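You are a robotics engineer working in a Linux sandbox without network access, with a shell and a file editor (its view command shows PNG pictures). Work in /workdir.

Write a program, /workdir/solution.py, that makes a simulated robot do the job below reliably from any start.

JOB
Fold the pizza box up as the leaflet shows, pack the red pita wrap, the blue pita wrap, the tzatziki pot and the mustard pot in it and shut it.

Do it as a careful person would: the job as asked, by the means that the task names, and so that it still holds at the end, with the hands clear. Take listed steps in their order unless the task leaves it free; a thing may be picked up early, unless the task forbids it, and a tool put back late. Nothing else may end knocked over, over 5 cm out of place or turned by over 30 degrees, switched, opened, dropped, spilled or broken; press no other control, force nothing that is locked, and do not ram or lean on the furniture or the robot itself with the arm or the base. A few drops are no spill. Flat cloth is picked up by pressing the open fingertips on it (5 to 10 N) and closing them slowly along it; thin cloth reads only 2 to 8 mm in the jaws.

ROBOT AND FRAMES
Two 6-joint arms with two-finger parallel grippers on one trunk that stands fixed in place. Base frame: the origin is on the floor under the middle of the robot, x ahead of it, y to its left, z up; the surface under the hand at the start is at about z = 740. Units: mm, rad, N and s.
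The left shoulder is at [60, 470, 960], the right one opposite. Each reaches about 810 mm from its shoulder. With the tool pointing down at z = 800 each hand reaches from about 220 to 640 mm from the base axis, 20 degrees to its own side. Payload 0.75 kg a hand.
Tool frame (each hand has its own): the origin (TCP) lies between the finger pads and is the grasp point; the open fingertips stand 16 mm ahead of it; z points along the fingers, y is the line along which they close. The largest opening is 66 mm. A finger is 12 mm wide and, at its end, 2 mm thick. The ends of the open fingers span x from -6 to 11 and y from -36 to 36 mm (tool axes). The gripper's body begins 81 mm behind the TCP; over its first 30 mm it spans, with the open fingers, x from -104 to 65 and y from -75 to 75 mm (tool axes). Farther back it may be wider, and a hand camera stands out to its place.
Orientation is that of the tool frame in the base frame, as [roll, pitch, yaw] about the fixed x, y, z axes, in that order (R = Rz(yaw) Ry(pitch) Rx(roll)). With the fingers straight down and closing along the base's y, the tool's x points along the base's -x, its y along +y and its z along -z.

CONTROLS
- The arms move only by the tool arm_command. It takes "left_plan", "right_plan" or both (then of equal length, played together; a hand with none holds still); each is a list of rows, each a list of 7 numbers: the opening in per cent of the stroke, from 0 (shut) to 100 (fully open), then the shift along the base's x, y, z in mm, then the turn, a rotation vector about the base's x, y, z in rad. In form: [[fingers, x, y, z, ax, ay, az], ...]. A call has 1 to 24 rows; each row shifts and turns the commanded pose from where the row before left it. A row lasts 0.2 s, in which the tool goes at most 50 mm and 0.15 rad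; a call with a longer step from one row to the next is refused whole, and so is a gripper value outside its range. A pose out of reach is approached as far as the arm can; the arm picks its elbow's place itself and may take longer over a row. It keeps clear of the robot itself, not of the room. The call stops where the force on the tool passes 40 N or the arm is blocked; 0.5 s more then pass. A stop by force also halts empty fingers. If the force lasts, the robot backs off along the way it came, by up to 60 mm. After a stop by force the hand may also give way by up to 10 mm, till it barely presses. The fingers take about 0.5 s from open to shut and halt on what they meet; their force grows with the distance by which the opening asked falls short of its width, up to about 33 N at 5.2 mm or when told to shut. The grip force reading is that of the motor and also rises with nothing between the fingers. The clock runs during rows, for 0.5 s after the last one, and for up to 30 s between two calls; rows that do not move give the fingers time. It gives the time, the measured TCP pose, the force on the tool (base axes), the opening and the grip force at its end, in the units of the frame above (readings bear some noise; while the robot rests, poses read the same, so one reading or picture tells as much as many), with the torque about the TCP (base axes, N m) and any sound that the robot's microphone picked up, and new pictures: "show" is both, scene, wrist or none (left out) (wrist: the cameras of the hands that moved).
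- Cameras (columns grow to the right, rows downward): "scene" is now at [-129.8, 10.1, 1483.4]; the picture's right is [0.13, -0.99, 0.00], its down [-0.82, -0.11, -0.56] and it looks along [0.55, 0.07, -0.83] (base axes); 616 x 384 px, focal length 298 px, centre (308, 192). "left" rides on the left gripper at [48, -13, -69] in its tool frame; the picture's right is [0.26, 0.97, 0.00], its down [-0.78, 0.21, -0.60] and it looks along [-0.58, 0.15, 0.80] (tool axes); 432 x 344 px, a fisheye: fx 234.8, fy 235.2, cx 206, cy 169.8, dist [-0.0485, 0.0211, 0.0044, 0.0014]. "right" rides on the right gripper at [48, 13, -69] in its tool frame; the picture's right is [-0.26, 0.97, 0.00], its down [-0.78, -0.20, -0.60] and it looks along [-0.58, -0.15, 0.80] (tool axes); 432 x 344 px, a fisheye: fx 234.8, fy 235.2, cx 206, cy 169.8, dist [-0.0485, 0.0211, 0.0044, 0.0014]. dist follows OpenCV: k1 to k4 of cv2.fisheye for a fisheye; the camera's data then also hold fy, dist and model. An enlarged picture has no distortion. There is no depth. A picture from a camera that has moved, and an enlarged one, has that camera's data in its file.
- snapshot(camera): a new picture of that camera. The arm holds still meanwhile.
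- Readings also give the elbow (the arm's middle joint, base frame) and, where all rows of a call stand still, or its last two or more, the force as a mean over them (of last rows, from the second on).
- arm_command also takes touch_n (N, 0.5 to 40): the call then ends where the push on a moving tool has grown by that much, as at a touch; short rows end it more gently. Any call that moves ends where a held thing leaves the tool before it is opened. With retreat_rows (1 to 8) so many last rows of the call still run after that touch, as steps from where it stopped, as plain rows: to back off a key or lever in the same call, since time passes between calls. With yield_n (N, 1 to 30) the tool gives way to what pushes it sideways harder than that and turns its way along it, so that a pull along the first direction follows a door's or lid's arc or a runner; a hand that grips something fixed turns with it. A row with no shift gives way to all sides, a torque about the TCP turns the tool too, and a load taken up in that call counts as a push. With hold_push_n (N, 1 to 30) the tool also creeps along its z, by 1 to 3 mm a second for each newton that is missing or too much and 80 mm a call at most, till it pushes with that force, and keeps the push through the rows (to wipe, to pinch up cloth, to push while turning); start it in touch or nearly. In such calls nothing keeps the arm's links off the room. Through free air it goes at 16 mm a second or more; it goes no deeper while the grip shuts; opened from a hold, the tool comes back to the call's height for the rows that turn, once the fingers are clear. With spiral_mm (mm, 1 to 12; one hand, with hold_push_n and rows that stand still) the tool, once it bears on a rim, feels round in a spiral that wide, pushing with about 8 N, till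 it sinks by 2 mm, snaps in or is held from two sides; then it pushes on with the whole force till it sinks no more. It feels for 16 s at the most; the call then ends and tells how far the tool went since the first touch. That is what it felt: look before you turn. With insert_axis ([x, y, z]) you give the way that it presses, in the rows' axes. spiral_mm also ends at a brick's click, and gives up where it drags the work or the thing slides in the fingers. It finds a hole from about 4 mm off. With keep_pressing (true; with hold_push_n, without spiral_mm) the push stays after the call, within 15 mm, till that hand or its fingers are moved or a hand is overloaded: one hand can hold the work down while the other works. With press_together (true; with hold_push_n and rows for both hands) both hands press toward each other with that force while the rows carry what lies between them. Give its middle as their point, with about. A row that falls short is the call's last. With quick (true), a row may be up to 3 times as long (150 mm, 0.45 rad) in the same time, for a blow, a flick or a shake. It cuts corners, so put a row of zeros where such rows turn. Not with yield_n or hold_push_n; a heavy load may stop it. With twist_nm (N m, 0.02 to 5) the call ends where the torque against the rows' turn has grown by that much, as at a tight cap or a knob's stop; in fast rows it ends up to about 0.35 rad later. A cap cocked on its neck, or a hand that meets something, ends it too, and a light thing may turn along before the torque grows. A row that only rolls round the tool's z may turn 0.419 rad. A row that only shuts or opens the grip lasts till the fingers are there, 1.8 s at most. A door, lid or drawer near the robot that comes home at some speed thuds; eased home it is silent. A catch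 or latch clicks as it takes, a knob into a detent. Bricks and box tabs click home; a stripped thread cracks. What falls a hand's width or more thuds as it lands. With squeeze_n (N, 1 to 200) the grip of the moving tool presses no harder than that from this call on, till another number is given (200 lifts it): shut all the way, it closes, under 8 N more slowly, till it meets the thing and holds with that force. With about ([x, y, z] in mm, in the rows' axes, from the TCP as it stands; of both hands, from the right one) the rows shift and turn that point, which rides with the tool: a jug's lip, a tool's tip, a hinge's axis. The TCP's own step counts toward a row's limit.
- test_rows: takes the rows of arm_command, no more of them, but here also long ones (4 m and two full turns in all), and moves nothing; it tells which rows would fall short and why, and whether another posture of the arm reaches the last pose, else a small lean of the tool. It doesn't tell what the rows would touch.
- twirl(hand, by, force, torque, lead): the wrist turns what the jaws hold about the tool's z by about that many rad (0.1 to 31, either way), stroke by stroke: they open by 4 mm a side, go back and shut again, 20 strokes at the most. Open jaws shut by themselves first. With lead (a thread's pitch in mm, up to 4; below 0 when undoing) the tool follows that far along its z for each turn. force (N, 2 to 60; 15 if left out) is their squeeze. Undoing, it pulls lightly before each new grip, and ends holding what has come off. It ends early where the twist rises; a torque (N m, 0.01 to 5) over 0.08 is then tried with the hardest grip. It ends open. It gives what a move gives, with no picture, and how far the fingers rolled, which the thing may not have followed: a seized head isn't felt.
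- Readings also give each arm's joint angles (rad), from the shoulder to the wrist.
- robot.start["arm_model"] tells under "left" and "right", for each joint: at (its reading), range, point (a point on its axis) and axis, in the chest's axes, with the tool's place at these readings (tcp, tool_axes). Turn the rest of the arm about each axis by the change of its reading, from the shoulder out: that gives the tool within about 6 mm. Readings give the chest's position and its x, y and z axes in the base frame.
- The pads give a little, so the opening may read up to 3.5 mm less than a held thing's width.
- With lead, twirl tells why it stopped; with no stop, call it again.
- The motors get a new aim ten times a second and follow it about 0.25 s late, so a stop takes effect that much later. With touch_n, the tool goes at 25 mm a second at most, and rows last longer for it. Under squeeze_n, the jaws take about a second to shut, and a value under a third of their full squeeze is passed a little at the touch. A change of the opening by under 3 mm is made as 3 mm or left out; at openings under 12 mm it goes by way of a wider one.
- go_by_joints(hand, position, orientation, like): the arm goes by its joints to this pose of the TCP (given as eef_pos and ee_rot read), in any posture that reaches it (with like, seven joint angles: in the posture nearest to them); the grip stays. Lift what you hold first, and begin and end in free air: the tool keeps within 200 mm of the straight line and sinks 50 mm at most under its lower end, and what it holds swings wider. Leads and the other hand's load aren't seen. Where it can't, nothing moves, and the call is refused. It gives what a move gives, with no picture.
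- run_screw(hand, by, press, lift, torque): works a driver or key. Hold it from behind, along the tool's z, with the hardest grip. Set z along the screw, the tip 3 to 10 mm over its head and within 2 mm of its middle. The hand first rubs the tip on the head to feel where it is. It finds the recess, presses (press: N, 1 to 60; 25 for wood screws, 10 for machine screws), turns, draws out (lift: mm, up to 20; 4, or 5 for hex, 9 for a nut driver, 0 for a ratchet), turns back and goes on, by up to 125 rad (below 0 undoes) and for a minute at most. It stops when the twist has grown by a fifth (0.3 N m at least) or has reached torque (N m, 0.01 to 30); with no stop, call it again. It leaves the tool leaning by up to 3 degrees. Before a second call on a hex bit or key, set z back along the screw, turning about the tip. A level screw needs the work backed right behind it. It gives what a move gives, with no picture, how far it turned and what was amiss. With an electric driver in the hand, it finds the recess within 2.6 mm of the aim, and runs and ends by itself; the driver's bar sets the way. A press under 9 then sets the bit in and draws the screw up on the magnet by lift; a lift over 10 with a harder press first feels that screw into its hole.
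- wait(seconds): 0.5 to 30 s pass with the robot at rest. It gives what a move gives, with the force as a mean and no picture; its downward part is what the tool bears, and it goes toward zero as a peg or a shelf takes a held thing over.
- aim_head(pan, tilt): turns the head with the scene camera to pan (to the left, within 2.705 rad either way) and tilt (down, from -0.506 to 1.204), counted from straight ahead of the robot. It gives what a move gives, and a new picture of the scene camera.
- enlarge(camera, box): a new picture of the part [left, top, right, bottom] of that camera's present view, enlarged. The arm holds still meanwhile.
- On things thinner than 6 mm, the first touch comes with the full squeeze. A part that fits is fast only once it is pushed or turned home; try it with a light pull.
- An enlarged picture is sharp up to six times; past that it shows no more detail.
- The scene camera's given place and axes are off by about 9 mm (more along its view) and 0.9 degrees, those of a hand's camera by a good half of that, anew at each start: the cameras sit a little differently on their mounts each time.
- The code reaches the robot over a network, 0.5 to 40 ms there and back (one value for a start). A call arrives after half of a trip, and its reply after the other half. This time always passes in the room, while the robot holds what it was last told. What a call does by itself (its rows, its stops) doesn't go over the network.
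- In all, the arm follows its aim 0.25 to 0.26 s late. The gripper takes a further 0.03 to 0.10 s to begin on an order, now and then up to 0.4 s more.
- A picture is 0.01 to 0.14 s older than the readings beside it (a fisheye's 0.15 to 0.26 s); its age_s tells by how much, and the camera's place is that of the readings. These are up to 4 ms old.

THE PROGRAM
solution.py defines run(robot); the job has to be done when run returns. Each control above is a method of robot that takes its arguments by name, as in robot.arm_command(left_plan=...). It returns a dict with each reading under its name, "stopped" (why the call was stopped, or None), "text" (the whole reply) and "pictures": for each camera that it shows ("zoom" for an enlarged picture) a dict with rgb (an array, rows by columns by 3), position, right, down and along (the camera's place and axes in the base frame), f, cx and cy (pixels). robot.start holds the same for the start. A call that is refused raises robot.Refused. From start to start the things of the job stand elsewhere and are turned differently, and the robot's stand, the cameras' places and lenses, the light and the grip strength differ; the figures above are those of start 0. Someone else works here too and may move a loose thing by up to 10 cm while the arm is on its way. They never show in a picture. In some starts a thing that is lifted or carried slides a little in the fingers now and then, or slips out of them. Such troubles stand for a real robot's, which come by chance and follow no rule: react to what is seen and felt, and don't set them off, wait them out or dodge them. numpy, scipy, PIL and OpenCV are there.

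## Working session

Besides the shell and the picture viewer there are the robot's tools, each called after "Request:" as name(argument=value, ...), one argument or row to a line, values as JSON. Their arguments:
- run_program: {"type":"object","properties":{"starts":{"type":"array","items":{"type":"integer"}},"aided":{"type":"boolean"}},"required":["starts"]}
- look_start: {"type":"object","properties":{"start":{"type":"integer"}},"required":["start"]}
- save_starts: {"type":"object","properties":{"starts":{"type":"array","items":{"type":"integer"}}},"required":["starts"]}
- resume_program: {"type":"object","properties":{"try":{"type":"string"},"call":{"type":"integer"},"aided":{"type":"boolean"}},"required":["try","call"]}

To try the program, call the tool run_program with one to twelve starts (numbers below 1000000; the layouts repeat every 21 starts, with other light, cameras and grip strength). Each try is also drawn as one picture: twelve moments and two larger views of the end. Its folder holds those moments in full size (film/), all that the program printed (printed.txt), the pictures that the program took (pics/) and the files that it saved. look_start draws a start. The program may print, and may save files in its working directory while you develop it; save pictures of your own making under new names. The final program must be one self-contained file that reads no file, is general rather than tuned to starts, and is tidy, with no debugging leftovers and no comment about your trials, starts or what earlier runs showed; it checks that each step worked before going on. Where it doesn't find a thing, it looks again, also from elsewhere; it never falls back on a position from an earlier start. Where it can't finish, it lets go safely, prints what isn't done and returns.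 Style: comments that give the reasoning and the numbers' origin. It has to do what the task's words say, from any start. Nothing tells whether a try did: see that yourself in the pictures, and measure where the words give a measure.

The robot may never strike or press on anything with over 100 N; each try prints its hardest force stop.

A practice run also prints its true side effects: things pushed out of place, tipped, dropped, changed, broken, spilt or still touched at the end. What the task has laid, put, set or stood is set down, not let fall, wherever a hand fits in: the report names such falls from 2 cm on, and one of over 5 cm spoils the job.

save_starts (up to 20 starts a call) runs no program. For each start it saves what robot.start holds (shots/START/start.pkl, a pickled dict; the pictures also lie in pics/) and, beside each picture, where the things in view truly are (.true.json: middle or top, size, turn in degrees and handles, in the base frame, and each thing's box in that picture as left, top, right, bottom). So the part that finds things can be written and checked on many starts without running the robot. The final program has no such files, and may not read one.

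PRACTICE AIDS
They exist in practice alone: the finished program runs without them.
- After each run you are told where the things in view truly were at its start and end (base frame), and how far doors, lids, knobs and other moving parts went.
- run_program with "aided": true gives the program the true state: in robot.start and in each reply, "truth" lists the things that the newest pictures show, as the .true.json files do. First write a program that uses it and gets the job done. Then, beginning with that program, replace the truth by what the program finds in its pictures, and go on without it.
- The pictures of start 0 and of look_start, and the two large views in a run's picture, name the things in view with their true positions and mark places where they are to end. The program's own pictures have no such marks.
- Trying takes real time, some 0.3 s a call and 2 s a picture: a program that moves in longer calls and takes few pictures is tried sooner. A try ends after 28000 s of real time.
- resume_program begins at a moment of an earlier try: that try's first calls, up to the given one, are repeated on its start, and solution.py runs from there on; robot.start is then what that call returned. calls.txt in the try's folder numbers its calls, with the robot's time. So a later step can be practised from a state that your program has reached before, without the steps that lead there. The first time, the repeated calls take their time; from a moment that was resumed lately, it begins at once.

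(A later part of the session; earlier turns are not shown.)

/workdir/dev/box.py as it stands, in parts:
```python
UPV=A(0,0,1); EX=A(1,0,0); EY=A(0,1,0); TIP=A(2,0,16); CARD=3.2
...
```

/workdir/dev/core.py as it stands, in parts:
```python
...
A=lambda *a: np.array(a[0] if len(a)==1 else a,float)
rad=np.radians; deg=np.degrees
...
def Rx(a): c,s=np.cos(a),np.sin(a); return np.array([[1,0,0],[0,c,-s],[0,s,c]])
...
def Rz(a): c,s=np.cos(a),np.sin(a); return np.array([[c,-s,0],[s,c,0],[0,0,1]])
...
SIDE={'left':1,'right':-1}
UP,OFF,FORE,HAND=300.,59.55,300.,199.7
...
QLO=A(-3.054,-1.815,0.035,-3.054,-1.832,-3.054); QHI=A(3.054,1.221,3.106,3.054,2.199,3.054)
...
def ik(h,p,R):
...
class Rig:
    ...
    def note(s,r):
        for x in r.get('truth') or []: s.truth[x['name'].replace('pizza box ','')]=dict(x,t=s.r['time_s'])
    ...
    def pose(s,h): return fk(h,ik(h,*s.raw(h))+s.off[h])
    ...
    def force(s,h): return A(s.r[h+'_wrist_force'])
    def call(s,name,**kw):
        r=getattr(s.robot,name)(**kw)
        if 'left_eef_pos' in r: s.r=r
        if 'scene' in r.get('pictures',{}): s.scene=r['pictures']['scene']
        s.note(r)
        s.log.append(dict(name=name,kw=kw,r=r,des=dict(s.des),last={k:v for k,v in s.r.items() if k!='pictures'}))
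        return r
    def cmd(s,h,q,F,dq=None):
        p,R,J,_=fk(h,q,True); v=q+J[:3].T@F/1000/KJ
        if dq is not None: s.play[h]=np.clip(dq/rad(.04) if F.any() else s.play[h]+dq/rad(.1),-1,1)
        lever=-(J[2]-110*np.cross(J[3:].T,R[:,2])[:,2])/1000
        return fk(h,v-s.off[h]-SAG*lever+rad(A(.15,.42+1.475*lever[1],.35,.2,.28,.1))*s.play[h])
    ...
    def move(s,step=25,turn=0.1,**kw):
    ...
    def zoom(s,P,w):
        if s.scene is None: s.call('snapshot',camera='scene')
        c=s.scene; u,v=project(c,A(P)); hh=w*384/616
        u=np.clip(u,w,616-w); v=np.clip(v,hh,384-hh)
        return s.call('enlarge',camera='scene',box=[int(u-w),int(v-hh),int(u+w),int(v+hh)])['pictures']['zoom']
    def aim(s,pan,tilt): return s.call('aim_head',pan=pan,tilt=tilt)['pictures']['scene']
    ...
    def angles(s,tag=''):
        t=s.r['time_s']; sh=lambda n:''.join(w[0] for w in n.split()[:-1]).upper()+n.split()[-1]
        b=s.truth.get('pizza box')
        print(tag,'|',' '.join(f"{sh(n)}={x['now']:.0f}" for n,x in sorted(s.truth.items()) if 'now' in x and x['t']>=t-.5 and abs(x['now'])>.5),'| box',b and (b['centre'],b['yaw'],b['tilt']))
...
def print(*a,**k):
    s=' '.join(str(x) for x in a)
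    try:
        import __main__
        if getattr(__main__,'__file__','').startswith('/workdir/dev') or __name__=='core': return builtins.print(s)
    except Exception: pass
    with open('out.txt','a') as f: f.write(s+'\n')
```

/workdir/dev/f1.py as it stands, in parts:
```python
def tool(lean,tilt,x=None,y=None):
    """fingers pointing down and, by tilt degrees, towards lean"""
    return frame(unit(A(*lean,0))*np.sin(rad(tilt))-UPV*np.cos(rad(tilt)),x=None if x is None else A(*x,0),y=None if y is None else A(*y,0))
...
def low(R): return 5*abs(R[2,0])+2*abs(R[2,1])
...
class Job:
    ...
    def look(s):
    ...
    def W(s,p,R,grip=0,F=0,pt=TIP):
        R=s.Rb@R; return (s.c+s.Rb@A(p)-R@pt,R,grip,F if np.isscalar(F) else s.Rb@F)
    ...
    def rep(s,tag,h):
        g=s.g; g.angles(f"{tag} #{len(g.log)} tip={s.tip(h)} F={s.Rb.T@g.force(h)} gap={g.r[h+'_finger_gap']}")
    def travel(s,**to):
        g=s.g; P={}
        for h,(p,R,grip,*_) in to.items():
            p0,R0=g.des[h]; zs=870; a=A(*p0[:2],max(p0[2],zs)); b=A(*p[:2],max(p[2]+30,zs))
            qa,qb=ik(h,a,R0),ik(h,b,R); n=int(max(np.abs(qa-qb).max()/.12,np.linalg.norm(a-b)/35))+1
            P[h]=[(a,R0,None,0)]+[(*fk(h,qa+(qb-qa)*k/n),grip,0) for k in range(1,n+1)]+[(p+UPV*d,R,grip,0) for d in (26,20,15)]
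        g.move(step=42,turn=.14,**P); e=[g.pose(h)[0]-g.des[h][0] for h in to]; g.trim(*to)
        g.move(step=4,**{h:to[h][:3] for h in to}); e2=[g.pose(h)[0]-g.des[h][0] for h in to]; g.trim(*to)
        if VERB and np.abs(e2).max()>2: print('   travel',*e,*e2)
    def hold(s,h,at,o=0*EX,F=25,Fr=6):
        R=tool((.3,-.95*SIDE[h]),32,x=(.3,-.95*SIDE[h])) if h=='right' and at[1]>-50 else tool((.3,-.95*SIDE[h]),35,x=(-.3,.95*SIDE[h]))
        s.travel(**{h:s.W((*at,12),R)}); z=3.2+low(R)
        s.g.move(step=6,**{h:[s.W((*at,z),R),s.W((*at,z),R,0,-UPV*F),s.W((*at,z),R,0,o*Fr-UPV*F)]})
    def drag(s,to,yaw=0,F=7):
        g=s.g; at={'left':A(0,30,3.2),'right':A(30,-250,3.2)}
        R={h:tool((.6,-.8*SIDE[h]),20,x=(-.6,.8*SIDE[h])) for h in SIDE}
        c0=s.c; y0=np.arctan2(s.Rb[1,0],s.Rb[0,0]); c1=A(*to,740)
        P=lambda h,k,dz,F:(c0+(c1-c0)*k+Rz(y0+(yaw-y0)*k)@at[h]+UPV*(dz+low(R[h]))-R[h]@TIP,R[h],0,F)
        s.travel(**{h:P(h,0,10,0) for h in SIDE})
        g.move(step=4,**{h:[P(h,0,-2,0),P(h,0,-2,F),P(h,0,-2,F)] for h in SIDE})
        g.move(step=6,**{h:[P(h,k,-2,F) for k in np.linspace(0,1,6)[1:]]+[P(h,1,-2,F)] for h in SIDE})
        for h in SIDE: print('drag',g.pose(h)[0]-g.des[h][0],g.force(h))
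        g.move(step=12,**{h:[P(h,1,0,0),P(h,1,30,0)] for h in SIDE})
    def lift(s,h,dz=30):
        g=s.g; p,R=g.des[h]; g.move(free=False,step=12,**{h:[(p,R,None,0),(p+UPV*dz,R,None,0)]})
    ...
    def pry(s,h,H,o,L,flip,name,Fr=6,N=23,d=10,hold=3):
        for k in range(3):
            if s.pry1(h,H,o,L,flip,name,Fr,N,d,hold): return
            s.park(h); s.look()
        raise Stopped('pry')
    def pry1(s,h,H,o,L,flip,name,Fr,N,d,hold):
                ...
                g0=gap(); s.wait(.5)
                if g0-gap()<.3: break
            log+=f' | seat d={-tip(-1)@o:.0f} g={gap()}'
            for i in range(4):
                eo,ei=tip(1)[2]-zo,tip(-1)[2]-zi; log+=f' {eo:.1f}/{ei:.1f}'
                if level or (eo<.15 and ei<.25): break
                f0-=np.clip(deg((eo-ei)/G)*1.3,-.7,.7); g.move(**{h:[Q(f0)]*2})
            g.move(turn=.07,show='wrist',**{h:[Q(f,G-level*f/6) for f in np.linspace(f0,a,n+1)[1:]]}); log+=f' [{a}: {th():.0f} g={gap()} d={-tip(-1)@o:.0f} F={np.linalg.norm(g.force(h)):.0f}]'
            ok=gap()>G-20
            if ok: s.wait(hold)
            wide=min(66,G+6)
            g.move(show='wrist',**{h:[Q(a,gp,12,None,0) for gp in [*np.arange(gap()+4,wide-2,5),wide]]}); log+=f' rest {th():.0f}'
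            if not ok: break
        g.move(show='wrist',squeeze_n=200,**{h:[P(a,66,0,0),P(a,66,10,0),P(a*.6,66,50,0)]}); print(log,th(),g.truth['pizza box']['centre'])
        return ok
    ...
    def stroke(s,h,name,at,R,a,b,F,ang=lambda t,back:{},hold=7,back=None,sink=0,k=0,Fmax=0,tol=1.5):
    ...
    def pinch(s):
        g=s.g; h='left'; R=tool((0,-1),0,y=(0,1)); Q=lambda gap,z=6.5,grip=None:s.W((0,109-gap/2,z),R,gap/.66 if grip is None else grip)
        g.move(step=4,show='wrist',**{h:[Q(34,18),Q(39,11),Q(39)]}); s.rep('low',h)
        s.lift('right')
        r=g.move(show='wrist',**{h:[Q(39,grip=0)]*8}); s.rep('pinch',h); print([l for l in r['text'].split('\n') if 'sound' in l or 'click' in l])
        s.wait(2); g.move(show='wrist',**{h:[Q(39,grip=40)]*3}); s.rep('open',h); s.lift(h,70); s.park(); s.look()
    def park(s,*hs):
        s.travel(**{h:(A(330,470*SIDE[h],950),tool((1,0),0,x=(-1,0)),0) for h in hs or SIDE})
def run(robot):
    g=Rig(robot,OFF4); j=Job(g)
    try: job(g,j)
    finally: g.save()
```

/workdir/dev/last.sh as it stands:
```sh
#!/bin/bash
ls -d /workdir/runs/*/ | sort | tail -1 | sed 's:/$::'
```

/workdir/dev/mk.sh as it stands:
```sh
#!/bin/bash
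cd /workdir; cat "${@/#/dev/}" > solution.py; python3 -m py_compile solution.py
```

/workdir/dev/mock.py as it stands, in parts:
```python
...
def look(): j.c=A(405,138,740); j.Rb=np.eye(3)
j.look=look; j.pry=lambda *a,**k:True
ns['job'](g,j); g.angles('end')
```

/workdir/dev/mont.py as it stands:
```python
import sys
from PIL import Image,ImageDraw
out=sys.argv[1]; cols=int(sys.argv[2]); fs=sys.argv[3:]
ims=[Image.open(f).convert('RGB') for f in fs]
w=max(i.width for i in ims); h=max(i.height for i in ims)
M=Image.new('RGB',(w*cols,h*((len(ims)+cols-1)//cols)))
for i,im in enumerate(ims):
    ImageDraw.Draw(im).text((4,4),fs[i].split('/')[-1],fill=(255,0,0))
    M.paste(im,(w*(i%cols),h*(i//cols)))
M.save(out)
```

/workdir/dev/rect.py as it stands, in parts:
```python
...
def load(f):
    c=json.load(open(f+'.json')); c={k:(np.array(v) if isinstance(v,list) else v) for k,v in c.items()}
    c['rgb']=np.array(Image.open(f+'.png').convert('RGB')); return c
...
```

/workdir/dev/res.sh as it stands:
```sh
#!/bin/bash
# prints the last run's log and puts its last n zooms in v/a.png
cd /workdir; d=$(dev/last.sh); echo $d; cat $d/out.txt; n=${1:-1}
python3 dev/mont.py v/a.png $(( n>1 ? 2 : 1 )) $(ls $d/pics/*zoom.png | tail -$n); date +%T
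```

```bash
cd /workdir && dev/res.sh 1 | cut -c1-170
```

```text
/workdir/runs/055_start4
drag [-0.8 -2.1  1.7] [ 0.2 -3.3  7.8]
drag [-0.7 -3.4  2.2] [-2.4 -4.1  8.9]
   travel [-0.7 -2.   1.2] [ 1.5 -2.7  3.2]
fold #20 tip=[ -36.6 -299.8   18.1] F=[-5.  -0.9  6.9] gap=60.5 | LBear=87 LLwing=34 Lside=90 Lflap=35 RBear=86 RFear=87 RLwing=148 Rside=90 | box ([411.0, 148.0, 742.0],
back #22 tip=[ -71.2 -299.1   30.5] F=[ 4.1  4.  -2.6] gap=60.0 | LBear=87 LLwing=34 Lside=90 Lflap=35 RBear=86 RFear=87 RLwing=89 Rside=90 | box ([411.0, 148.0, 742.0], 
fold #27 tip=[  41.1 -304.3   16.8] F=[13.   0.7  2.3] gap=61.1 | LBear=87 LLwing=143 Lside=90 Lflap=35 RBear=86 RFear=87 RLwing=89 Rside=90 | box ([418.0, 147.0, 742.0],
back #29 tip=[  72.  -298.1   28.6] F=[-6.7 -4.7  0.8] gap=60.0 | LBear=87 LLwing=87 Lside=90 Lflap=35 RBear=86 RLwing=89 Rside=90 | box ([418.0, 147.0, 742.0], 176.0, 0)
fold #35 tip=[   0.7 -294.6    7.2] F=[-4.2 -8.4 10.4] gap=60.6 | LBear=87 LLwing=87 Lside=90 Lflap=172 RBear=86 RFear=87 RLwing=89 Rside=90 | box ([418.0, 147.0, 742.0],
back #37 tip=[   1.9 -333.6   33.9] F=[ 5.   3.8 -2.1] gap=60.0 | LBear=87 LLwing=87 Lside=90 Lflap=103 RBear=86 RFear=87 RLwing=89 Rside=90 | box ([418.0, 147.0, 742.0],
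 | Fwall=50 Iwall=63 LFear=87 Lflap=103 RFear=87 RLwing=89 Rside=90 Wtop=54 | box ([418.0, 148.0, 742.0], 176.0, 0)
01:25:34
```

```bash
cd /workdir && python3 - <<'EOF'
import pickle
for run in ('053','054'):
  L=pickle.load(open(f'runs/{run}_start4/log.pkl','rb')); last=None
  for i,x in enumerate(L):
    t={y['name'][10:]:y.get('now') for y in x['r'].get('truth') or []}
    v=tuple(t.get(k) for k in ('front wall','wall top','inner wall','right front ear'))
    if any(v) and v!=last and (run=='054' and i<75 or run=='053' and i>15): print(run,i,x['last']['time_s'],x['name'],v); last=v
    s=[l for l in x['r']['text'].split('\n') if 'sound' in l.lower() or 'hear' in l.lower() or 'click' in l.lower()]
    if s: print(i,s)
EOF
```

```text
053 16 455.7 arm_command (88.2, 96.8, 44.4, 89.5)
053 17 458.2 arm_command (90.0, 70.8, 109.3, 89.6)
053 18 460.8 wait (90.0, 70.9, 109.2, 89.6)
053 19 462.5 arm_command (89.8, 69.7, 108.7, 89.6)
054 0 474.1 arm_command (89.8, 69.7, 108.7, 89.6)
054 4 478.3 arm_command (None, 69.7, None, 89.6)
054 14 492.6 arm_command (None, 69.8, None, 89.6)
054 16 497.5 arm_command (None, 69.9, None, 89.6)
054 20 506.3 arm_command (None, 70.0, None, 89.6)
054 24 516.3 arm_command (89.6, 70.0, 106.2, 89.6)
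054 27 523.0 arm_command (None, 70.0, None, None)
054 40 542.0 arm_command (None, 53.7, 63.5, None)
054 42 549.0 arm_command (51.4, 53.7, 63.5, 87.3)
054 46 556.5 arm_command (None, 53.7, 63.5, None)
054 56 571.4 arm_command (None, 53.7, 63.4, None)
054 57 573.6 arm_command (None, 53.7, 63.3, None)
054 59 580.5 arm_command (51.1, 53.7, 63.3, 87.3)
054 63 588.0 arm_command (None, 53.7, 63.3, None)
```

```bash
cd /workdir && sed -n 204,207p runs/053_start4/calls.txt; python3 - <<'EOF'
s=open('/workdir/dev/core.py').read()
s=s.replace("        s.note(r)\n","        s.note(r)\n        for l in r.get('text','').split('\\n'):\n            if any(w in l.lower() for w in ('sound','click','heard','thud')): print('   SOUND',l[:150])\n")
open('/workdir/dev/core.py','w').write(s)
EOF
cat > dev/j.py <<'EOF'
def job(g,j):
    s=j; h='left'; j.look(); g.cg[h]=0; g.cg['right']=0
    for S in (15,8,5):
        g.call('arm_command',left_plan=[[0,0,0,0,0,0,0]]*8,squeeze_n=S,show='wrist'); s.rep(f'sq {S} {g.r["left_grip_force"]}',h)
    g.call('arm_command',left_plan=[[0,0,0,-1,0,0,0]]*3,show='wrist'); s.rep('down',h)
    g.call('arm_command',left_plan=[[0,0,0,1.5,0,0,0]]*4,show='wrist'); s.rep('up',h)
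    g.call('arm_command',left_plan=[[0,0,0,-1.5,0,0,0]]*4,show='wrist'); s.rep('down',h)
    g.call('arm_command',left_plan=[[40,0,0,0,0,0,0]]*4,show='wrist',squeeze_n=200); s.rep('open',h); g.cg[h]=40
    s.lift(h,70); s.look()
    R=tool((0,-1),0,x=(0,-1)); s.travel(**{h:s.W((0,102.5,62),R)})
    for F in (0,10,18,26):
        g.move(step=3,show='wrist',**{h:[s.W((0,102.5,53),R,0,F)]*2}); s.rep(f'press {F}',h)
    s.lift(h,40); s.park(); s.look(); g.zoom(j.c+A(0,60,20),45); g.angles()
EOF
dev/mk.sh core.py box.py f1.py j.py
```

```text
204 455.7 s arm_command
205 458.2 s arm_command
206 460.8 s wait
207 462.5 s arm_command
```

Request:
resume_program(
  try="053_start4",
  call=205,
  aided=true,
)

```text
start 4: the program ran to its end; ended at 494 s after 23 calls; force stops 0; side effects: none; picture: runs/056_start4/film.png
truly, at the start (base frame, mm): pizza box middle [421.0, 130.0, 741.0], turned 180.0 degrees; red pita wrap middle [511.0, 491.0, 757.0], turned 43.0 degrees; pizza box inside top [421.0, 128.0, 743.0], turned 180.0 degrees; blue pita wrap middle [507.0, -371.0, 757.0], turned -161.0 degrees; tzatziki pot middle [343.0, 400.0, 756.0], turned -138.0 degrees; mustard pot middle [379.0, -352.0, 756.0], turned -132.0 degrees; pizza box right back ear middle [294.0, 0.0, 741.0], turned to 0.0 degrees (shut 90.0, open 0.0); pizza box back wall middle [420.0, -2.0, 741.0], turned to -0.0 degrees (shut 90.0, open 0.0); pizza box right lid wing middle [303.0, -130.0, 741.0], turned to 0.0 degrees (shut 90.0, open 0.0); pizza box lid middle [419.0, -128.0, 741.0], turned to 0.0 degrees (shut 90.0, open 0.0); pizza box right side middle [295.0, 130.0, 741.0], turned to 0.0 degrees (shut 90.0, open 0.0); pizza box left back ear middle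 [546.0, -2.0, 741.0], turned to 0.0 degrees (shut 90.0, open 0.0); pizza box left lid wing middle [536.0, -132.0, 741.0], turned to 0.0 degrees (shut 90.0, open 0.0); pizza box right front ear middle [296.0, 263.0, 741.0], turned to -0.0 degrees (shut 90.0, open 0.0); pizza box lid flap middle [418.0, -249.0, 741.0], turned to 0.0 degrees (shut 90.0, open 0.0); pizza box front wall middle [422.0, 261.0, 741.0], turned to -0.0 degrees (shut 90.0, open 0.0)
truly, at the end (base frame, mm): pizza box middle [387.0, 96.0, 742.0], turned 180.0 degrees; red pita wrap middle [511.0, 491.0, 757.0], turned 43.0 degrees; pizza box inside top [387.0, 94.0, 743.0], turned 180.0 degrees; blue pita wrap middle [507.0, -371.0, 757.0], turned -161.0 degrees; tzatziki pot middle [343.0, 400.0, 756.0], turned -138.0 degrees; mustard pot middle [379.0, -352.0, 756.0], turned -132.0 degrees; pizza box lid flap middle [385.0, -283.0, 742.0], turned to 0.3 degrees (shut 90.0, open 0.0); light bulb middle [200.0, 720.0, 1060.0], turned 90.0 degrees; pizza box wall top middle [388.0, 199.0, 791.0], turned to 88.9 degrees (shut 90.0, open 0.0); pizza box right front ear middle [316.0, 200.0, 766.0], turned to 89.6 degrees (shut 90.0, open 0.0); pizza box front wall middle [388.0, 202.0, 766.0], turned to 89.4 degrees (shut 90.0, open 0.0); pizza box inner wall middle [388.0, 195.0, 767.0], turned to 90.3 degrees (shut 90.0, open 0.0); light bulb middle [120.0, 720.0, 1060.0], turned 90.0 degrees; pizza box right lid wing middle [269.0, -164.0, 742.0], turned to 0.1 degrees (shut 90.0, open 0.0); pizza box lid middle [385.0, -162.0, 741.0], turned to 0.1 degrees (shut 90.0, open 0.0); pizza box left lid wing middle [502.0, -166.0, 742.0], turned to 0.4 degrees (shut 90.0, open 0.0)
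truly, parts that move: pizza box right back ear turns from 90 (shut) to 0 (open) degrees: 0 at the start, 0 to 86.4 on the way, 85.8 at the end; pizza box back wall turns from 90 (shut) to 0 (open) degrees: -0 at the start, -0.3 to 0.1 on the way, -0.2 at the end; pizza box right lid wing turns from 90 (shut) to 0 (open) degrees: 0 at the start, 0 to 0.1 on the way, 0.1 at the end; pizza box lid turns from 90 (shut) to 0 (open) degrees: 0 at the start, 0 to 0.1 on the way, 0.1 at the end; pizza box right side turns from 90 (shut) to 0 (open) degrees: 0 at the start, 0 to 90.1 on the way, 90 at the end; pizza box left back ear turns from 90 (shut) to 0 (open) degrees: 0 at the start, 0 to 88 on the way, 87.4 at the end; pizza box left lid wing turns from 90 (shut) to 0 (open) degrees: 0 at the start, 0 to 0.4 on the way, 0.4 at the end; pizza box right front ear turns from 90 (shut) to 0 (open) degrees: -0 at the start, -0 to 91.7 on the way, 89.6 at the end
```

```bash
cd /workdir && dev/res.sh 1 | cut -c1-190
```

```text
/workdir/runs/056_start4
sq 15 17.2 #3 tip=[  2.7 103.2   6.4] F=[-1.9  1.   7.8] gap=8.3 | Fwall=90 Iwall=109 LBear=87 LFear=90 Lside=90 RBear=86 RFear=90 Rside=90 Wtop=71 | box ([387.0, 96.0, 742.0], 180.0, 0)
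sq 8 7.8 #4 tip=[  2.7 103.2   6.3] F=[-0.9  0.9  5.3] gap=8.8 | Fwall=90 Iwall=108 LBear=87 LFear=90 Lside=90 RBear=86 RFear=90 Rside=90 Wtop=72 | box ([387.0, 96.0, 742.0], 180.0, 0)
sq 5 6.9 #5 tip=[  2.7 103.2   6.2] F=[-0.3  0.5  4.9] gap=9.0 | Fwall=90 Iwall=107 LBear=87 LFear=90 Lside=90 RBear=86 RFear=90 Rside=90 Wtop=73 | box ([387.0, 96.0, 742.0], 180.0, 0)
down #6 tip=[  3.1 102.9   6. ] F=[-2.4  2.6  6.9] gap=9.0 | Fwall=90 Iwall=106 LBear=87 LFear=90 Lside=90 RBear=86 RFear=90 Rside=90 Wtop=74 | box ([387.0, 95.0, 741.0], 180.0, 0)
up #7 tip=[  2.9 103.    6. ] F=[-0.8 -0.   0.4] gap=9.0 | Fwall=90 Iwall=105 LBear=87 LFear=90 Lside=90 RBear=86 RFear=90 Rside=90 Wtop=75 | box ([387.0, 95.0, 741.0], 180.0, 0)
down #8 tip=[  2.9 102.9   5.9] F=[-1.5  2.2  7.1] gap=9.0 | Fwall=90 Iwall=105 LBear=87 LFear=90 Lside=90 RBear=86 RFear=90 Rside=90 Wtop=75 | box ([387.0, 95.0, 741.0], 180.0, 0)
open #9 tip=[  3.3 102.8   5.6] F=[ 2.  -0.9 -0.3] gap=25.9 | Fwall=90 Iwall=103 LBear=87 LFear=90 Lside=90 RBear=86 RFear=90 Rside=90 Wtop=76 | box ([387.0, 95.0, 741.0], 180.0, 0)
press 0 #14 tip=[ -2.5 104.5  52.6] F=[-2.1  2.3  4.3] gap=0.0 | Fwall=90 Iwall=99 LBear=87 LFear=90 Lside=90 RBear=86 RFear=90 Rside=90 Wtop=80 | box ([387.0, 95.0, 741.0], 180.0, 0)
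   SOUND heard: click, click
press 10 #15 tip=[ -2.2 103.7  52.5] F=[-0.   0.4  6.6] gap=0.0 | Fwall=90 Iwall=99 LBear=87 LFear=90 Lside=90 RBear=86 RFear=90 Rside=90 Wtop=80 | box ([388.0, 95.0, 741.0], 180.0, 0)
press 18 #16 tip=[ -2.2 103.7  52.3] F=[ 3.5 -2.8 13.3] gap=0.0 | Fwall=90 Iwall=98 LBear=87 LFear=90 Lside=90 RBear=86 RFear=90 Rside=90 Wtop=80 | box ([388.0, 95.0, 741.0], 180.0, 0)
press 26 #17 tip=[ -2.3 103.6  51.3] F=[ 4.9 -5.1 19.4] gap=0.0 | Fwall=89 Iwall=91 LBear=87 LFear=90 Lside=90 RBear=86 RFear=90 Rside=90 Wtop=88 | box ([388.0, 95.0, 742.0], 180.0, 0)
 | Fwall=89 Iwall=90 LFear=90 RFear=90 Wtop=89 | box ([387.0, 96.0, 742.0], 180.0, 0)
01:28:02
```

```bash
cd /workdir && ls runs | tail -3 && tail -3 runs/056_start4/calls.txt && python3 - <<'EOF'
import pickle
L=pickle.load(open('runs/056_start4/log.pkl','rb'))
for x in L:
    if 'heard' in x['r']['text']: print({k:v for k,v in x['r'].items() if k in('heard','sound','time_s')})
EOF
sed -n '/def pry(/,/def on(/p' dev/f1.py | head -8
```

```text
054_start4
055_start4
056_start4
226 493.9 s arm_command
227 493.9 s enlarge
228 493.9 s enlarge
{'time_s': 480.9, 'heard': 'click, click'}
    def pry(s,h,H,o,L,flip,name,Fr=6,N=23,d=10,hold=3):
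        for k in range(3):
            if s.pry1(h,H,o,L,flip,name,Fr,N,d,hold): return
            s.park(h); s.look()
        raise Stopped('pry')
    def pry1(s,h,H,o,L,flip,name,Fr,N,d,hold):
        """H on the hinge line at table height; flip=+1: tool y points outward"""
        g=s.g; G=L+d; gap=lambda:g.r[h+'_finger_gap']; z0=2.4; log=name+':'
```

```bash
cd /workdir && python3 - <<'EOF'
s=open('dev/f1.py').read()
a=s.index("    def hold("); b=s.index("    def drag(")
s=s[:a]+'''    def hold(s,h,at,o=0*EX,F=25,Fr=6,flip=None):
        if flip is None: flip=h=='right' and at[1]>-50
        R=tool((.3,-.95*SIDE[h]),32,x=(.3,-.95*SIDE[h])) if flip else tool((.3,-.95*SIDE[h]),35,x=(-.3,.95*SIDE[h]))
        s.travel(**{h:s.W((*at,12),R)}); z=3.2+low(R)
        s.g.move(step=6,**{h:[s.W((*at,z),R),s.W((*at,z),R,0,-UPV*F),s.W((*at,z),R,0,o*Fr-UPV*F)]})
'''+s[b:]
s=s.replace("""s.rep('open',h); s.lift(h,70); s.park(); s.look()
""","""s.rep('open',h); s.lift(h,70); s.look()
        R=tool((0,-1),0,x=(0,-1)); s.travel(**{h:s.W((0,102.5,62),R)})
        for F in (0,18,26):
            g.move(step=3,show='wrist',**{h:[s.W((0,102.5,53),R,0,F)]*2}); s.rep(f'press {F}',h)
        s.lift(h,40); s.park(); s.look()
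    def tipup(s):
        g=s.g; h='left'; s.hold('right',(0,-146),F=24,Fr=0,flip=1); s.look(); H=A(0,-106.5,1.6); R=tool((0,-1),45,y=(0,1))
        P=lambda f,F=0,off=0:s.W(H+Rx(rad(f))@(A(0,108.1+1.5+off,34)-H),R,0,-Rx(rad(f))@EY*F)
        s.travel(**{h:P(0,0,10)}); g.move(step=4,show='wrist',**{h:[P(0),P(0,8),P(0,8)]}); s.rep('touch',h)
        for a in (0,30,60): g.move(step=10,show='wrist',**{h:[P(f,8) for f in range(a+5,a+31,5)]}); s.rep('tip',h)
        g.move(show='wrist',**{h:[P(90,24)]}); s.rep('press',h); s.lift('right',20); s.away()
    def away(s):
        g=s.g; p,R=g.des['right']; g.move(step=15,right=(p-R[:,2]*70,R,None)); s.park('right')
    def look2(s):
        s.g.zoom(A(420,60,740),125); d={x['name'][10:]:x for x in s.g.log[-1]['r']['truth']}
        if 'lid' in d:
            a=A(d['lid']['axis']); a*=np.sign(a@s.Rb[:,0]); s.Rb=Rz(np.arctan2(a[1],a[0])); s.c=A(*d['lid']['centre'][:2],740)+s.Rb@A(0,257.5,0)
        print('look2',s.c,deg(np.arctan2(s.Rb[1,0],s.Rb[0,0])),list(d))
    def wings(s):
        g=s.g; s.look=s.look2; s.look()
        for n,H,o,L in (('right lid wing',A(-97,-290,0),-EX,39.7),('left lid wing',A(97,-290,0),EX,39.7),('lid flap',A(0,-358.6,0),-EY,41.9)):
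            s.pry('right',H,o,L,-1,n,d=12); s.park('right'); s.look()
        for n,sg in (('right lid wing',-1),('left lid wing',1)):
            s.stroke('right',n,(sg*136.7,-240),tool((0,1),25,y=(1,0)),30,158,7,sink=10,k=sg,Fmax=14,tol=1,back=80); s.look()
        s.stroke('right','lid flap',(0,-400.5),tool((0,1),0,y=(0,1)),30,170,8,sink=10,k=-1,Fmax=14,tol=1,back=80); s.park('right'); s.look()
        del s.look
""")
open('dev/f1.py','w').write(s)
import pickle
L=pickle.load(open('runs/056_start4/log.pkl','rb'))
print([x for x in L[-2]['r']['truth'] if x['name'].endswith('lid')])
EOF
cat > dev/j.py <<'EOF'
def job(g,j):
    s=j; j.park(); j.look(); s.drag((412,150)); s.park(); s.look(); s.tipup(); g.zoom(j.c+A(0,-100,60),90); s.wings(); g.zoom(j.c+A(0,-100,60),90); g.angles()
EOF
sed -i 's/j.look=look;/j.look=j.look2=look;/' dev/mock.py; dev/mk.sh core.py box.py f1.py j.py; python3 dev/mock.py | tail -16
```

```text
[{'name': 'pizza box lid', 'centre': [385.0, -162.0, 741.0], 'moves': 'turns', 'axis': [-1.0, 0.01, 0.0], 'pivot': [386.0, -60.0, 741.0], 'now': 0.1, 'shut_open': [90.0, 0.0]}]
drag [0. 0. 0.] [ 0.  0. -7.]
drag [0. 0. 0.] [ 0.  0. -7.]
    touch #0 tip=[  0.  109.6  34. ] F=[ 0.  clear 99
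    tip #0 tip=[  0.   64.4 137.7] F=[ 0.  - clear 99
    tip #0 tip=[  0.  -26.5 204.9] F=[ 0.  - clear 99
    tip #0 tip=[   0.  -138.9  217.7] F=[ 0. clear 77.3 finger-1 fore
    press #0 tip=[   0.  -138.9  217.7] F=[  clear 77.3 finger-1 fore
    fold #0 tip=[ -35.  -235.3   18.4] F=[ 2 clear 32.5 finger-1 cam
    back #0 tip=[ -71.4 -235.3   31.1] F=[0. clear 99
    fold #0 tip=[  35.  -235.3   18.4] F=[-2 clear 58.2 finger-1 cam
    back #0 tip=[  71.4 -235.3   31.1] F=[0. clear 99
    fold #0 tip=[   0.  -288.9   10.2] F=[ 0 clear 97.2 finger-1 cam
    back #0 tip=[   0.  -333.1   33.3] F=[0. clear 99
     clear 99
    end clear 99
```

Request:
resume_program(
  try="056_start4",
  call=227,
  aided=true,
)

```text
start 4: the program ran to its end; ended at 841 s after 164 calls; force stops 0; side effects: pita box front is still touched; picture: runs/057_start4/film.png
truly, at the start (base frame, mm): pizza box middle [421.0, 130.0, 741.0], turned 180.0 degrees; red pita wrap middle [511.0, 491.0, 757.0], turned 43.0 degrees; pizza box inside top [421.0, 128.0, 743.0], turned 180.0 degrees; blue pita wrap middle [507.0, -371.0, 757.0], turned -161.0 degrees; tzatziki pot middle [343.0, 400.0, 756.0], turned -138.0 degrees; mustard pot middle [379.0, -352.0, 756.0], turned -132.0 degrees; pizza box right back ear middle [294.0, 0.0, 741.0], turned to 0.0 degrees (shut 90.0, open 0.0); pizza box back wall middle [420.0, -2.0, 741.0], turned to -0.0 degrees (shut 90.0, open 0.0); pizza box right lid wing middle [303.0, -130.0, 741.0], turned to 0.0 degrees (shut 90.0, open 0.0); pizza box lid middle [419.0, -128.0, 741.0], turned to 0.0 degrees (shut 90.0, open 0.0); pizza box right side middle [295.0, 130.0, 741.0], turned to 0.0 degrees (shut 90.0,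 open 0.0); pizza box left back ear middle [546.0, -2.0, 741.0], turned to 0.0 degrees (shut 90.0, open 0.0); pizza box left lid wing middle [536.0, -132.0, 741.0], turned to 0.0 degrees (shut 90.0, open 0.0); pizza box right front ear middle [296.0, 263.0, 741.0], turned to -0.0 degrees (shut 90.0, open 0.0); pizza box lid flap middle [418.0, -249.0, 741.0], turned to 0.0 degrees (shut 90.0, open 0.0); pizza box front wall middle [422.0, 261.0, 741.0], turned to -0.0 degrees (shut 90.0, open 0.0)
truly, at the end (base frame, mm): pizza box middle [412.0, 47.0, 848.0], turned 171.0 degrees; red pita wrap middle [511.0, 491.0, 757.0], turned 43.0 degrees; pizza box inside top [412.0, 45.0, 846.0], turned 171.0 degrees; blue pita wrap middle [507.0, -371.0, 757.0], turned -161.0 degrees; tzatziki pot middle [343.0, 400.0, 756.0], turned -138.0 degrees; mustard pot middle [379.0, -352.0, 756.0], turned -132.0 degrees; pizza box front wall middle [408.0, 21.0, 954.0], turned to 90.6 degrees (shut 90.0, open 0.0); pizza box wall top middle [404.0, -3.0, 950.0], turned to 88.5 degrees (shut 90.0, open 0.0); pizza box left side middle [509.0, 7.0, 848.0], turned to 89.8 degrees (shut 90.0, open 0.0); pizza box right side middle [308.0, 38.0, 848.0], turned to 89.8 degrees (shut 90.0, open 0.0); pizza box back wall middle [408.0, 24.0, 741.0], turned to 91.0 degrees (shut 90.0, open 0.0); pizza box left back ear middle [482.0, 13.0, 750.0], turned to 101.2 degrees (shut 90.0, open 0.0); pizza box right back ear middle [335.0, 35.0, 750.0], turned to 101.1 degrees (shut 90.0, open 0.0); pizza box lid middle [390.0, -100.0, 741.0], turned to -0.1 degrees (shut 90.0, open 0.0); pizza box right lid wing middle [294.0, -89.0, 761.0], turned to 91.9 degrees (shut 90.0, open 0.0); pizza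 box left lid wing middle [487.0, -119.0, 761.0], turned to 84.3 degrees (shut 90.0, open 0.0)
truly, parts that move: pizza box right back ear turns from 90 (shut) to 0 (open) degrees: 0 at the start, 0 to 101.1 on the way, 101.1 at the end; pizza box back wall turns from 90 (shut) to 0 (open) degrees: -0 at the start, -0.3 to 91 on the way, 91 at the end; pizza box right lid wing turns from 90 (shut) to 0 (open) degrees: 0 at the start, 0 to 155.8 on the way, 91.9 at the end; pizza box lid turns from 90 (shut) to 0 (open) degrees: 0 at the start, -0.2 to 0.2 on the way, -0.1 at the end; pizza box right side turns from 90 (shut) to 0 (open) degrees: 0 at the start, 0 to 90 on the way, 89.8 at the end; pizza box left back ear turns from 90 (shut) to 0 (open) degrees: 0 at the start, 0 to 101.2 on the way, 101.2 at the end; pizza box left lid wing turns from 90 (shut) to 0 (open) degrees: 0 at the start, 0 to 143.9 on the way, 84.3 at the end; pizza box right front ear turns from 90 (shut) to 0 (open) degrees: -0 at the start, -0 to -0 on the way, -0 at the end
```

```bash
cd /workdir && dev/res.sh 2 | sed 's/[LR][BF]ear=[0-9]* //g; s/[LR]side=90 //g' | cut -c1-190
```

```text
/workdir/runs/057_start4
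   travel [ 0.1 -0.7  0.2] [-0.6  0.5  0.5] [-1.5  1.6 -0.6] [-2.3  0.  -1. ]
drag [-0.7 -3.5  1.8] [-2.1 -1.   8.5]
drag [ 3.1 -6.5  2.5] [-1.3 -4.8  8.8]
touch #20 tip=[ -1.9 108.4  33.9] F=[-0.3  3.3  0.6] gap=0.0 | Fwall=90 Iwall=90 Wtop=89 | box ([414.0, 142.0, 742.0], -180.0, 0)
tip #21 tip=[ -2.2  65.6 135.3] F=[ 1.1  5.4 -0.6] gap=0.0 | Bwall=26 Fwall=90 Iwall=90 Wtop=89 | box ([414.0, 131.0, 789.0], -180.0, 26)
tip #22 tip=[ -1.7 -25.3 203.5] F=[-6.5  7.6  9.5] gap=0.0 | Bwall=56 Fwall=90 Iwall=90 Wtop=89 | box ([415.0, 94.0, 830.0], -180.0, 56)
tip #23 tip=[  -1.7 -138.8  217.8] F=[-3.2  2.6 11. ] gap=0.0 | Bwall=87 Fwall=90 Iwall=90 Wtop=89 | box ([415.0, 41.0, 848.0], -180.0, 87)
press #24 tip=[  -1.6 -138.4  217.3] F=[ 7.5 -7.9 27.4] gap=0.0 | Bwall=87 Fwall=91 Iwall=90 Wtop=89 | box ([415.0, 41.0, 848.0], -180.0, 87)
look2 [415.  141.5 740. ] -0.0 ['', 'rap', 'inside', 'wrap', 'ot', 't', 'front wall', 'inner wall', 'wall top', 'left side', 'right side', 'back wall', 'left back ear', 'right back ear', 'li
right lid wing: zo=0.2 zi=2.8 out=8.2 6.6/-0.1 -2.5/0.0 | seat d=16 g=50.6 0.0/0.2 [22: 0 g=30.9 d=15 F=14] rest 0 0.2 [414.0, 42.0, 848.0]
look2 [415.  142.5 740. ] -0.0 ['', 'rap', 'inside', 'wrap', 'ot', 't', 'front wall', 'inner wall', 'wall top', 'left side', 'right side', 'back wall', 'left back ear', 'lid', 'left lid wing
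   travel [-0.1  1.6  0.2] [-2.9 -2.  -2.2]
right lid wing: zo=0.4 zi=3.0 out=7.2 -0.7/-0.3 | seat d=14 g=49.3 -0.5/-0.3 [22: 0 g=32.5 d=14 F=13] rest 0 | seat d=13 g=47.8 0.5/-0.2 [38: 0 g=28.6 d=13 F=15] rest 0 0.5 [414.0, 43.0, 848
look2 [412.4 142.5 740. ] 0.5729386976834859 ['', 'rap', 'inside', 'wrap', 'ot', 't', 'front wall', 'inner wall', 'wall top', 'left side', 'right side', 'back wall', 'left back ear', 'lid', 
   travel [-0.7  0.9  0.5] [-1.6 -2.1 -1.5]
right lid wing: zo=0.2 zi=2.7 out=9.0 4.6/-0.1 -4.0/0.1 | seat d=17 g=51.8 -0.2/-0.1 [22: 33 g=49.8 d=17 F=25] rest 13 | seat d=17 g=50.6 0.8/0.0 [38: 65 g=43.5 d=16 F=26] rest 35 34.8 [414.
look2 [412.4 143.5 740. ] 0.5729386976834859 ['', 'rap', 'inside', 'wrap', 'ot', 't', 'front wall', 'inner wall', 'wall top', 'left side', 'right side', 'back wall', 'left back ear', 'lid', 
   travel [-2.2 -0.6 -2.1] [0.8 1.9 3.1]
left lid wing: zo=0.3 zi=2.9 out=6.5 1.9/0.0 1.1/0.1 1.0/0.1 | seat d=12 g=51.8 0.1/0.1 [22: 32 g=49.6 d=13 F=23] rest 13 | seat d=14 g=50.6 0.1/-0.3 [38: 66 g=43.7 d=15 F=22] rest 35 35.0 [
look2 [417.3 147.3 740. ] -2.29061004263853 ['', 'rap', 'inside', 'wrap', 'ot', 't', 'front wall', 'inner wall', 'wall top', 'left side', 'right side', 'back wall', 'left back ear', 'right b
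lid flap: zo=0.3 zi=2.9 out=7.6 7.0/0.1 6.9/0.2 -1.1/0.9 | seat d=12 g=52.5 0.1/0.1 [22: 32 g=50.1 d=12 F=24] rest 13 | seat d=12 g=51.0 0.7/-0.2 [38: 66 g=43.8 d=12 F=24] rest 35 35.1 [412.
look2 [417.3 148.3 740. ] -2.29061004263853 ['', 'rap', 'inside', 'wrap', 'ot', 't', 'front wall', 'inner wall', 'wall top', 'left side', 'right side', 'back wall', 'left back ear', 'lid', '
   travel [-1.1  1.2 -0.8] [-3.3 -0.8 -1.4]
fold #141 tip=[ -37.  -235.1   17. ] F=[-7.  -2.   6.6] gap=60.5 | Bwall=88 Fwall=91 Iwall=91 Lflap=35 RLwing=152 Wtop=89 | box ([412.0, 45.0, 848.0], 178.0, 88)
back #143 tip=[ -66.7 -234.    33.2] F=[ 3.7  3.5 -3.5] gap=59.8 | Bwall=88 Fwall=91 Iwall=91 Lflap=35 RLwing=92 Wtop=89 | box ([413.0, 45.0, 848.0], 178.0, 88)
look2 [415.7 148.4 740. ] -1.7183580016554574 ['', 'rap', 'inside', 'wrap', 'ot', 't', 'front wall', 'inner wall', 'wall top', 'right lid wing', 'right side', 'lid', 'right back ear', 'left 
fold #148 tip=[  39.9 -237.9   17.4] F=[9.7 3.6 5. ] gap=60.8 | Bwall=91 Fwall=91 Iwall=91 LLwing=139 Lflap=35 RLwing=92 Wtop=89 | box ([412.0, 47.0, 848.0], 171.0, 91)
back #150 tip=[  71.1 -236.1   30.5] F=[-5.6 -4.3  1.6] gap=59.8 | Bwall=91 Fwall=91 Iwall=91 LLwing=84 Lflap=35 Wtop=89 | box ([412.0, 47.0, 848.0], 171.0, 91)
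look2 [427.6 153.6 740. ] -8.615648184164113 ['', 'rap', 'inside', 'wrap', 'ot', 't', 'front wall', 'inner wall', 'wall top', 'left lid wing', 'left side', 'lid', 'left back ear', 'right sid
fold #157 tip=[   0.9 -295.6    6.5] F=[-2.7 -9.4 11.2] gap=60.8 | Bwall=91 Fwall=91 Iwall=91 LLwing=84 Lflap=172 RLwing=92 Wtop=88 | box ([412.0, 47.0, 848.0], 171.0, 91)
back #159 tip=[   1.5 -332.4   33.8] F=[ 3.   6.3 -1.9] gap=59.8 | Bwall=91 Fwall=91 Iwall=91 LLwing=84 Lflap=103 RLwing=92 Wtop=88 | box ([412.0, 47.0, 848.0], 171.0, 91)
look2 [428.6 154.6 740. ] -8.615648184164113 ['', 'rap', 'inside', 'wrap', 'ot', 't', 'front wall', 'inner wall', 'wall top', 'left side', 'right side', 'back wall', 'left back ear', 'right 
 | Bwall=91 Fwall=91 Iwall=91 RLwing=92 Wtop=88 | box ([412.0, 47.0, 848.0], 171.0, 91)
01:45:57
```

```bash
cd /workdir && python3 - <<'EOF'
s=open('dev/f1.py').read()
s=s.replace("ok=gap()>G-20","ok=gap()>G-(10,16)[level]")
s=s.replace("def travel(s,**to):","def travel(s,zs=870,**to):").replace("p0,R0=g.des[h]; zs=870; a=","p0,R0=g.des[h]; a=")
s=s.replace("        print('look2',s.c,deg(np.arctan2(s.Rb[1,0],s.Rb[0,0])),list(d))\n","")
b=s.index("    def park(")
s=s[:b]+'''    def lower(s,to):
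        g=s.g; h='left'; H=A(0,-106.5,1.6); R=tool((0,-1),45,y=(0,1))
        P=lambda f,F=0,off=0:s.W(H+Rx(rad(f))@(A(0,108.1+1.5+off,34)-H),R,0,-Rx(rad(f))@EY*F)
        g.move(step=8,show='wrist',**{h:[P(90,6)]+[P(f,4) for f in range(85,54,-5)]+[P(55,0,5),P(55,0,40)]}); s.rep('let',h); s.look2()
        def G(f,gap,back=0):
            R=Rx(rad(f))@tool((1,0),28,y=(0,1)); return s.W(H+Rx(rad(f))@(A(0,103.2,38)-H)-R[:,2]*back,R,gap/.66,pt=np.zeros(3))
        s.travel(zs=1010,**{h:G(54,50,50)}); g.move(step=8,show='wrist',**{h:[G(54,50)]}); s.rep('round',h)
        g.move(squeeze_n=15,show='wrist',**{h:[G(54,0)]*6}); s.rep('grip',h)
        g.move(step=12,show='wrist',**{h:[G(f,0) for f in (*range(48,0,-6),0)]}); s.rep('down',h)
        s.c=A(*to,740); s.Rb=np.eye(3); g.move(step=12,show='wrist',**{h:[G(0,0)]}); s.rep('moved',h)
        g.move(step=12,**{h:[G(0,30)]*4+[G(0,30,60)]}); s.park(h); s.look()
    def slack(s,h,p,R):
        q=ik(h,p,R)
        if q is None: return -9
        return min((585-np.linalg.norm(p-R[:,2]*HAND-A(60,470*SIDE[h],960)))/150,(q-QLO).min(),(QHI-q).min(),abs(q[4])-.2)
    def pack(s,h,name,at,across,S):
        g=s.g; g.aim(.55*SIDE[h],.95); t=g.truth[name]; print(t); c=A(*t['centre'][:2],761); wrap='wrap' in name; best=(-99,)
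        to=s.c+s.Rb@A(*at,21+3.2); a1=np.arctan2(*(s.Rb@across)[1::-1])
        for a0 in rad(t['yaw']+A(0,180)) if wrap else rad(np.arange(0,360,15)):
            for tilt in range(-40,41,5):
                for a in (a1,a1+np.pi):
                    R0,R1=(Rz(x)@tool((0,1),tilt,y=(1,0)) for x in (a0,a))
                    m=min(s.slack(h,p+UPV*z,R) for p,R in ((c,R0),(to,R1)) for z in (0,120))
                    k=min(m,.12)*500-abs(tilt)+min(m,.5)*10
                    if k>best[0]: best=(k,R0,R1,tilt,m)
        _,R0,R1,tilt,m=best; print('tilt',tilt,m)
        s.travel(zs=900,**{h:(c+UPV*45,R0,100)}); g.move(step=8,show='wrist',**{h:(c,R0,100)})
        g.move(squeeze_n=S,**{h:[(c,R0,0)]*9}); print('grip',g.r[h+'_finger_gap'],g.r[h+'_grip_force'],g.pose(h)[0]-c)
        g.move(step=10,show='wrist',**{h:(c+UPV*40,R0,0)}); print('up',g.r[h+'_finger_gap'],g.pose(h)[0]-g.des[h][0],g.force(h))
        s.travel(zs=(900,1010)[h=='right'],**{h:(to+UPV*50,R1,0)}); g.move(step=6,show='wrist',**{h:(to,R1,0)}); w=g.r[h+'_finger_gap']; print('down',w,g.pose(h)[0]-to,g.force(h))
        g.move(step=10,**{h:[(to,R1,min(100,(w+9)/.66))]*3+[(to+UPV*70,R1,None)]}); s.park(h,zs=(900,1010)[h=='right']); s.look(); print(g.truth[name]['centre'],to,g.truth[name]['yaw'])
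    def park(s,*hs,zs=870):
        s.travel(zs,**{h:(A(330,470*SIDE[h],950),tool((1,0),0,x=(-1,0)),0) for h in hs or SIDE})
'''+s[s.index("def run(robot)"):]
open('dev/f1.py','w').write(s)
EOF
cat > dev/j.py <<'EOF'
def job(g,j):
    s=j; h='left'; g.ff[h]=A(0,0,-24); g.C[h]=g.cmd(h,ik(h,*g.des[h]),g.ff[h]); g.cg[h]=0; s.Rb=np.eye(3); s.look2()
    s.lower((390,50)); g.zoom(j.c+A(0,-50,60),90); g.angles()
    s.pack('left','red pita wrap',(0,52),EY,4); s.pack('right','blue pita wrap',(0,-58),EY,4)
    s.pack('left','tzatziki pot',(45,-3),EX,6); s.pack('right','mustard pot',(-45,-3),EX,6); g.aim(.2,.95); g.zoom(j.c+A(0,-50,60),90); g.angles()
EOF
dev/mk.sh core.py box.py f1.py j.py; tail -2 runs/057_start4/calls.txt
```

```text
390 840.6 s enlarge
391 840.6 s enlarge
```

Request:
resume_program(
  try="057_start4",
  call=390,
  aided=true,
)

```text
start 4: the program crashed; ended at 920 s after 35 calls; force stops 0; side effects: pita chicken is still touched; picture: runs/058_start4/film.png
truly, at the start (base frame, mm): pizza box middle [421.0, 130.0, 741.0], turned 180.0 degrees; red pita wrap middle [511.0, 491.0, 757.0], turned 43.0 degrees; pizza box inside top [421.0, 128.0, 743.0], turned 180.0 degrees; blue pita wrap middle [507.0, -371.0, 757.0], turned -161.0 degrees; tzatziki pot middle [343.0, 400.0, 756.0], turned -138.0 degrees; mustard pot middle [379.0, -352.0, 756.0], turned -132.0 degrees; pizza box right back ear middle [294.0, 0.0, 741.0], turned to 0.0 degrees (shut 90.0, open 0.0); pizza box back wall middle [420.0, -2.0, 741.0], turned to -0.0 degrees (shut 90.0, open 0.0); pizza box right lid wing middle [303.0, -130.0, 741.0], turned to 0.0 degrees (shut 90.0, open 0.0); pizza box lid middle [419.0, -128.0, 741.0], turned to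 0.0 degrees (shut 90.0, open 0.0); pizza box right side middle [295.0, 130.0, 741.0], turned to 0.0 degrees (shut 90.0, open 0.0); pizza box left back ear middle [546.0, -2.0, 741.0], turned to 0.0 degrees (shut 90.0, open 0.0); pizza box left lid wing middle [536.0, -132.0, 741.0], turned to 0.0 degrees (shut 90.0, open 0.0); pizza box right front ear middle [296.0, 263.0, 741.0], turned to -0.0 degrees (shut 90.0, open 0.0); pizza box lid flap middle [418.0, -249.0, 741.0], turned to 0.0 degrees (shut 90.0, open 0.0); pizza box front wall middle [422.0, 261.0, 741.0], turned to -0.0 degrees (shut 90.0, open 0.0)
truly, at the end (base frame, mm): pizza box middle [404.0, 14.0, 741.0], turned -174.0 degrees; red pita wrap middle [398.0, 66.0, 760.0], turned 96.0 degrees; pizza box inside top [404.0, 12.0, 743.0], turned -174.0 degrees; blue pita wrap middle [503.0, -373.0, 797.0], turned -161.0 degrees; tzatziki pot middle [343.0, 400.0, 756.0], turned -138.0 degrees; mustard pot middle [379.0, -352.0, 756.0], turned -132.0 degrees; pizza box lid flap middle [439.0, -315.0, 848.0], turned to 102.4 degrees (shut 90.0, open 0.0); pizza box left lid wing middle [528.0, -218.0, 815.0], turned to 84.2 degrees (shut 90.0, open 0.0); pizza box lid middle [430.0, -232.0, 796.0], turned to -3.0 degrees (shut 90.0, open 0.0); pizza box right lid wing middle [334.0, -239.0, 815.0], turned to 91.9 degrees (shut 90.0, open 0.0); pizza box back wall middle [418.0, -115.0, 751.0], turned to 23.2 degrees (shut 90.0, open 0.0); leaflet middle [750.0, -215.0, 873.0], turned -81.0 degrees; pizza box left back ear middle [489.0, -82.0, 766.0], turned to 87.3 degrees (shut 90.0, open 0.0); pizza box right back ear middle [341.0, -99.0, 766.0], turned to 86.0 degrees (shut 90.0, open 0.0);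 pizza box wall top middle [393.0, 117.0, 791.0], turned to 88.1 degrees (shut 90.0, open 0.0); pizza box left side middle [505.0, 25.0, 766.0], turned to 89.8 degrees (shut 90.0, open 0.0)
truly, parts that move: pizza box right back ear turns from 90 (shut) to 0 (open) degrees: 0 at the start, 0 to 101.1 on the way, 86 at the end; pizza box back wall turns from 90 (shut) to 0 (open) degrees: -0 at the start, -0.2 to 91 on the way, 23.2 at the end; pizza box right lid wing turns from 90 (shut) to 0 (open) degrees: 0 at the start, 0 to 155.8 on the way, 91.9 at the end; pizza box lid turns from 90 (shut) to 0 (open) degrees: 0 at the start, -3 to 0.2 on the way, -3 at the end; pizza box right side turns from 90 (shut) to 0 (open) degrees: 0 at the start, 0 to 90 on the way, 89.8 at the end; pizza box left back ear turns from 90 (shut) to 0 (open) degrees: 0 at the start, 0 to 101.2 on the way, 87.3 at the end; pizza box left lid wing turns from 90 (shut) to 0 (open) degrees: 0 at the start, 0 to 143.9 on the way, 84.2 at the end; pizza box right front ear turns from 90 (shut) to 0 (open) degrees: -0 at the start, -0 to -0 on the way, -0 at the end
Traceback (most recent call last):
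  File "solution.py", line 429, in run
    try: job(g,j)
         ~~~^^^^^
  File "solution.py", line 434, in job
    s.pack('left','red pita wrap',(0,52),EY,4); s.pack('right','blue pita wrap',(0,-58),EY,4)
                                                ~~~~~~^^^^^^^^^^^^^^^^^^^^^^^^^^^^^^^^^^^^^^^
  File "solution.py", line 423, in pack
    s.travel(zs=(900,1010)[h=='right'],**{h:(to+UPV*50,R1,0)}); g.move(step=6,show='wrist',**{h:(to,R1,0)}); w=g.r[h+'_finger_gap']; print('down',w,g.pose(h)[0]-to,g.force(h))
    ~~~~~~~~^^^^^^^^^^^^^^^^^^^^^^^^^^^^^^^^^^^^^^^^^^^^^^^^^^
  File "solution.py", line 225, in travel
    qa,qb=ik(h,a,R0),ik(h,b,R); n=int(max(np.abs(qa-qb).max()/.12,np.linalg.norm(a-b)/35))+1
                                                 ~~^~~
TypeError: unsupported operand type(s) for -: 'float' and 'NoneType'
```

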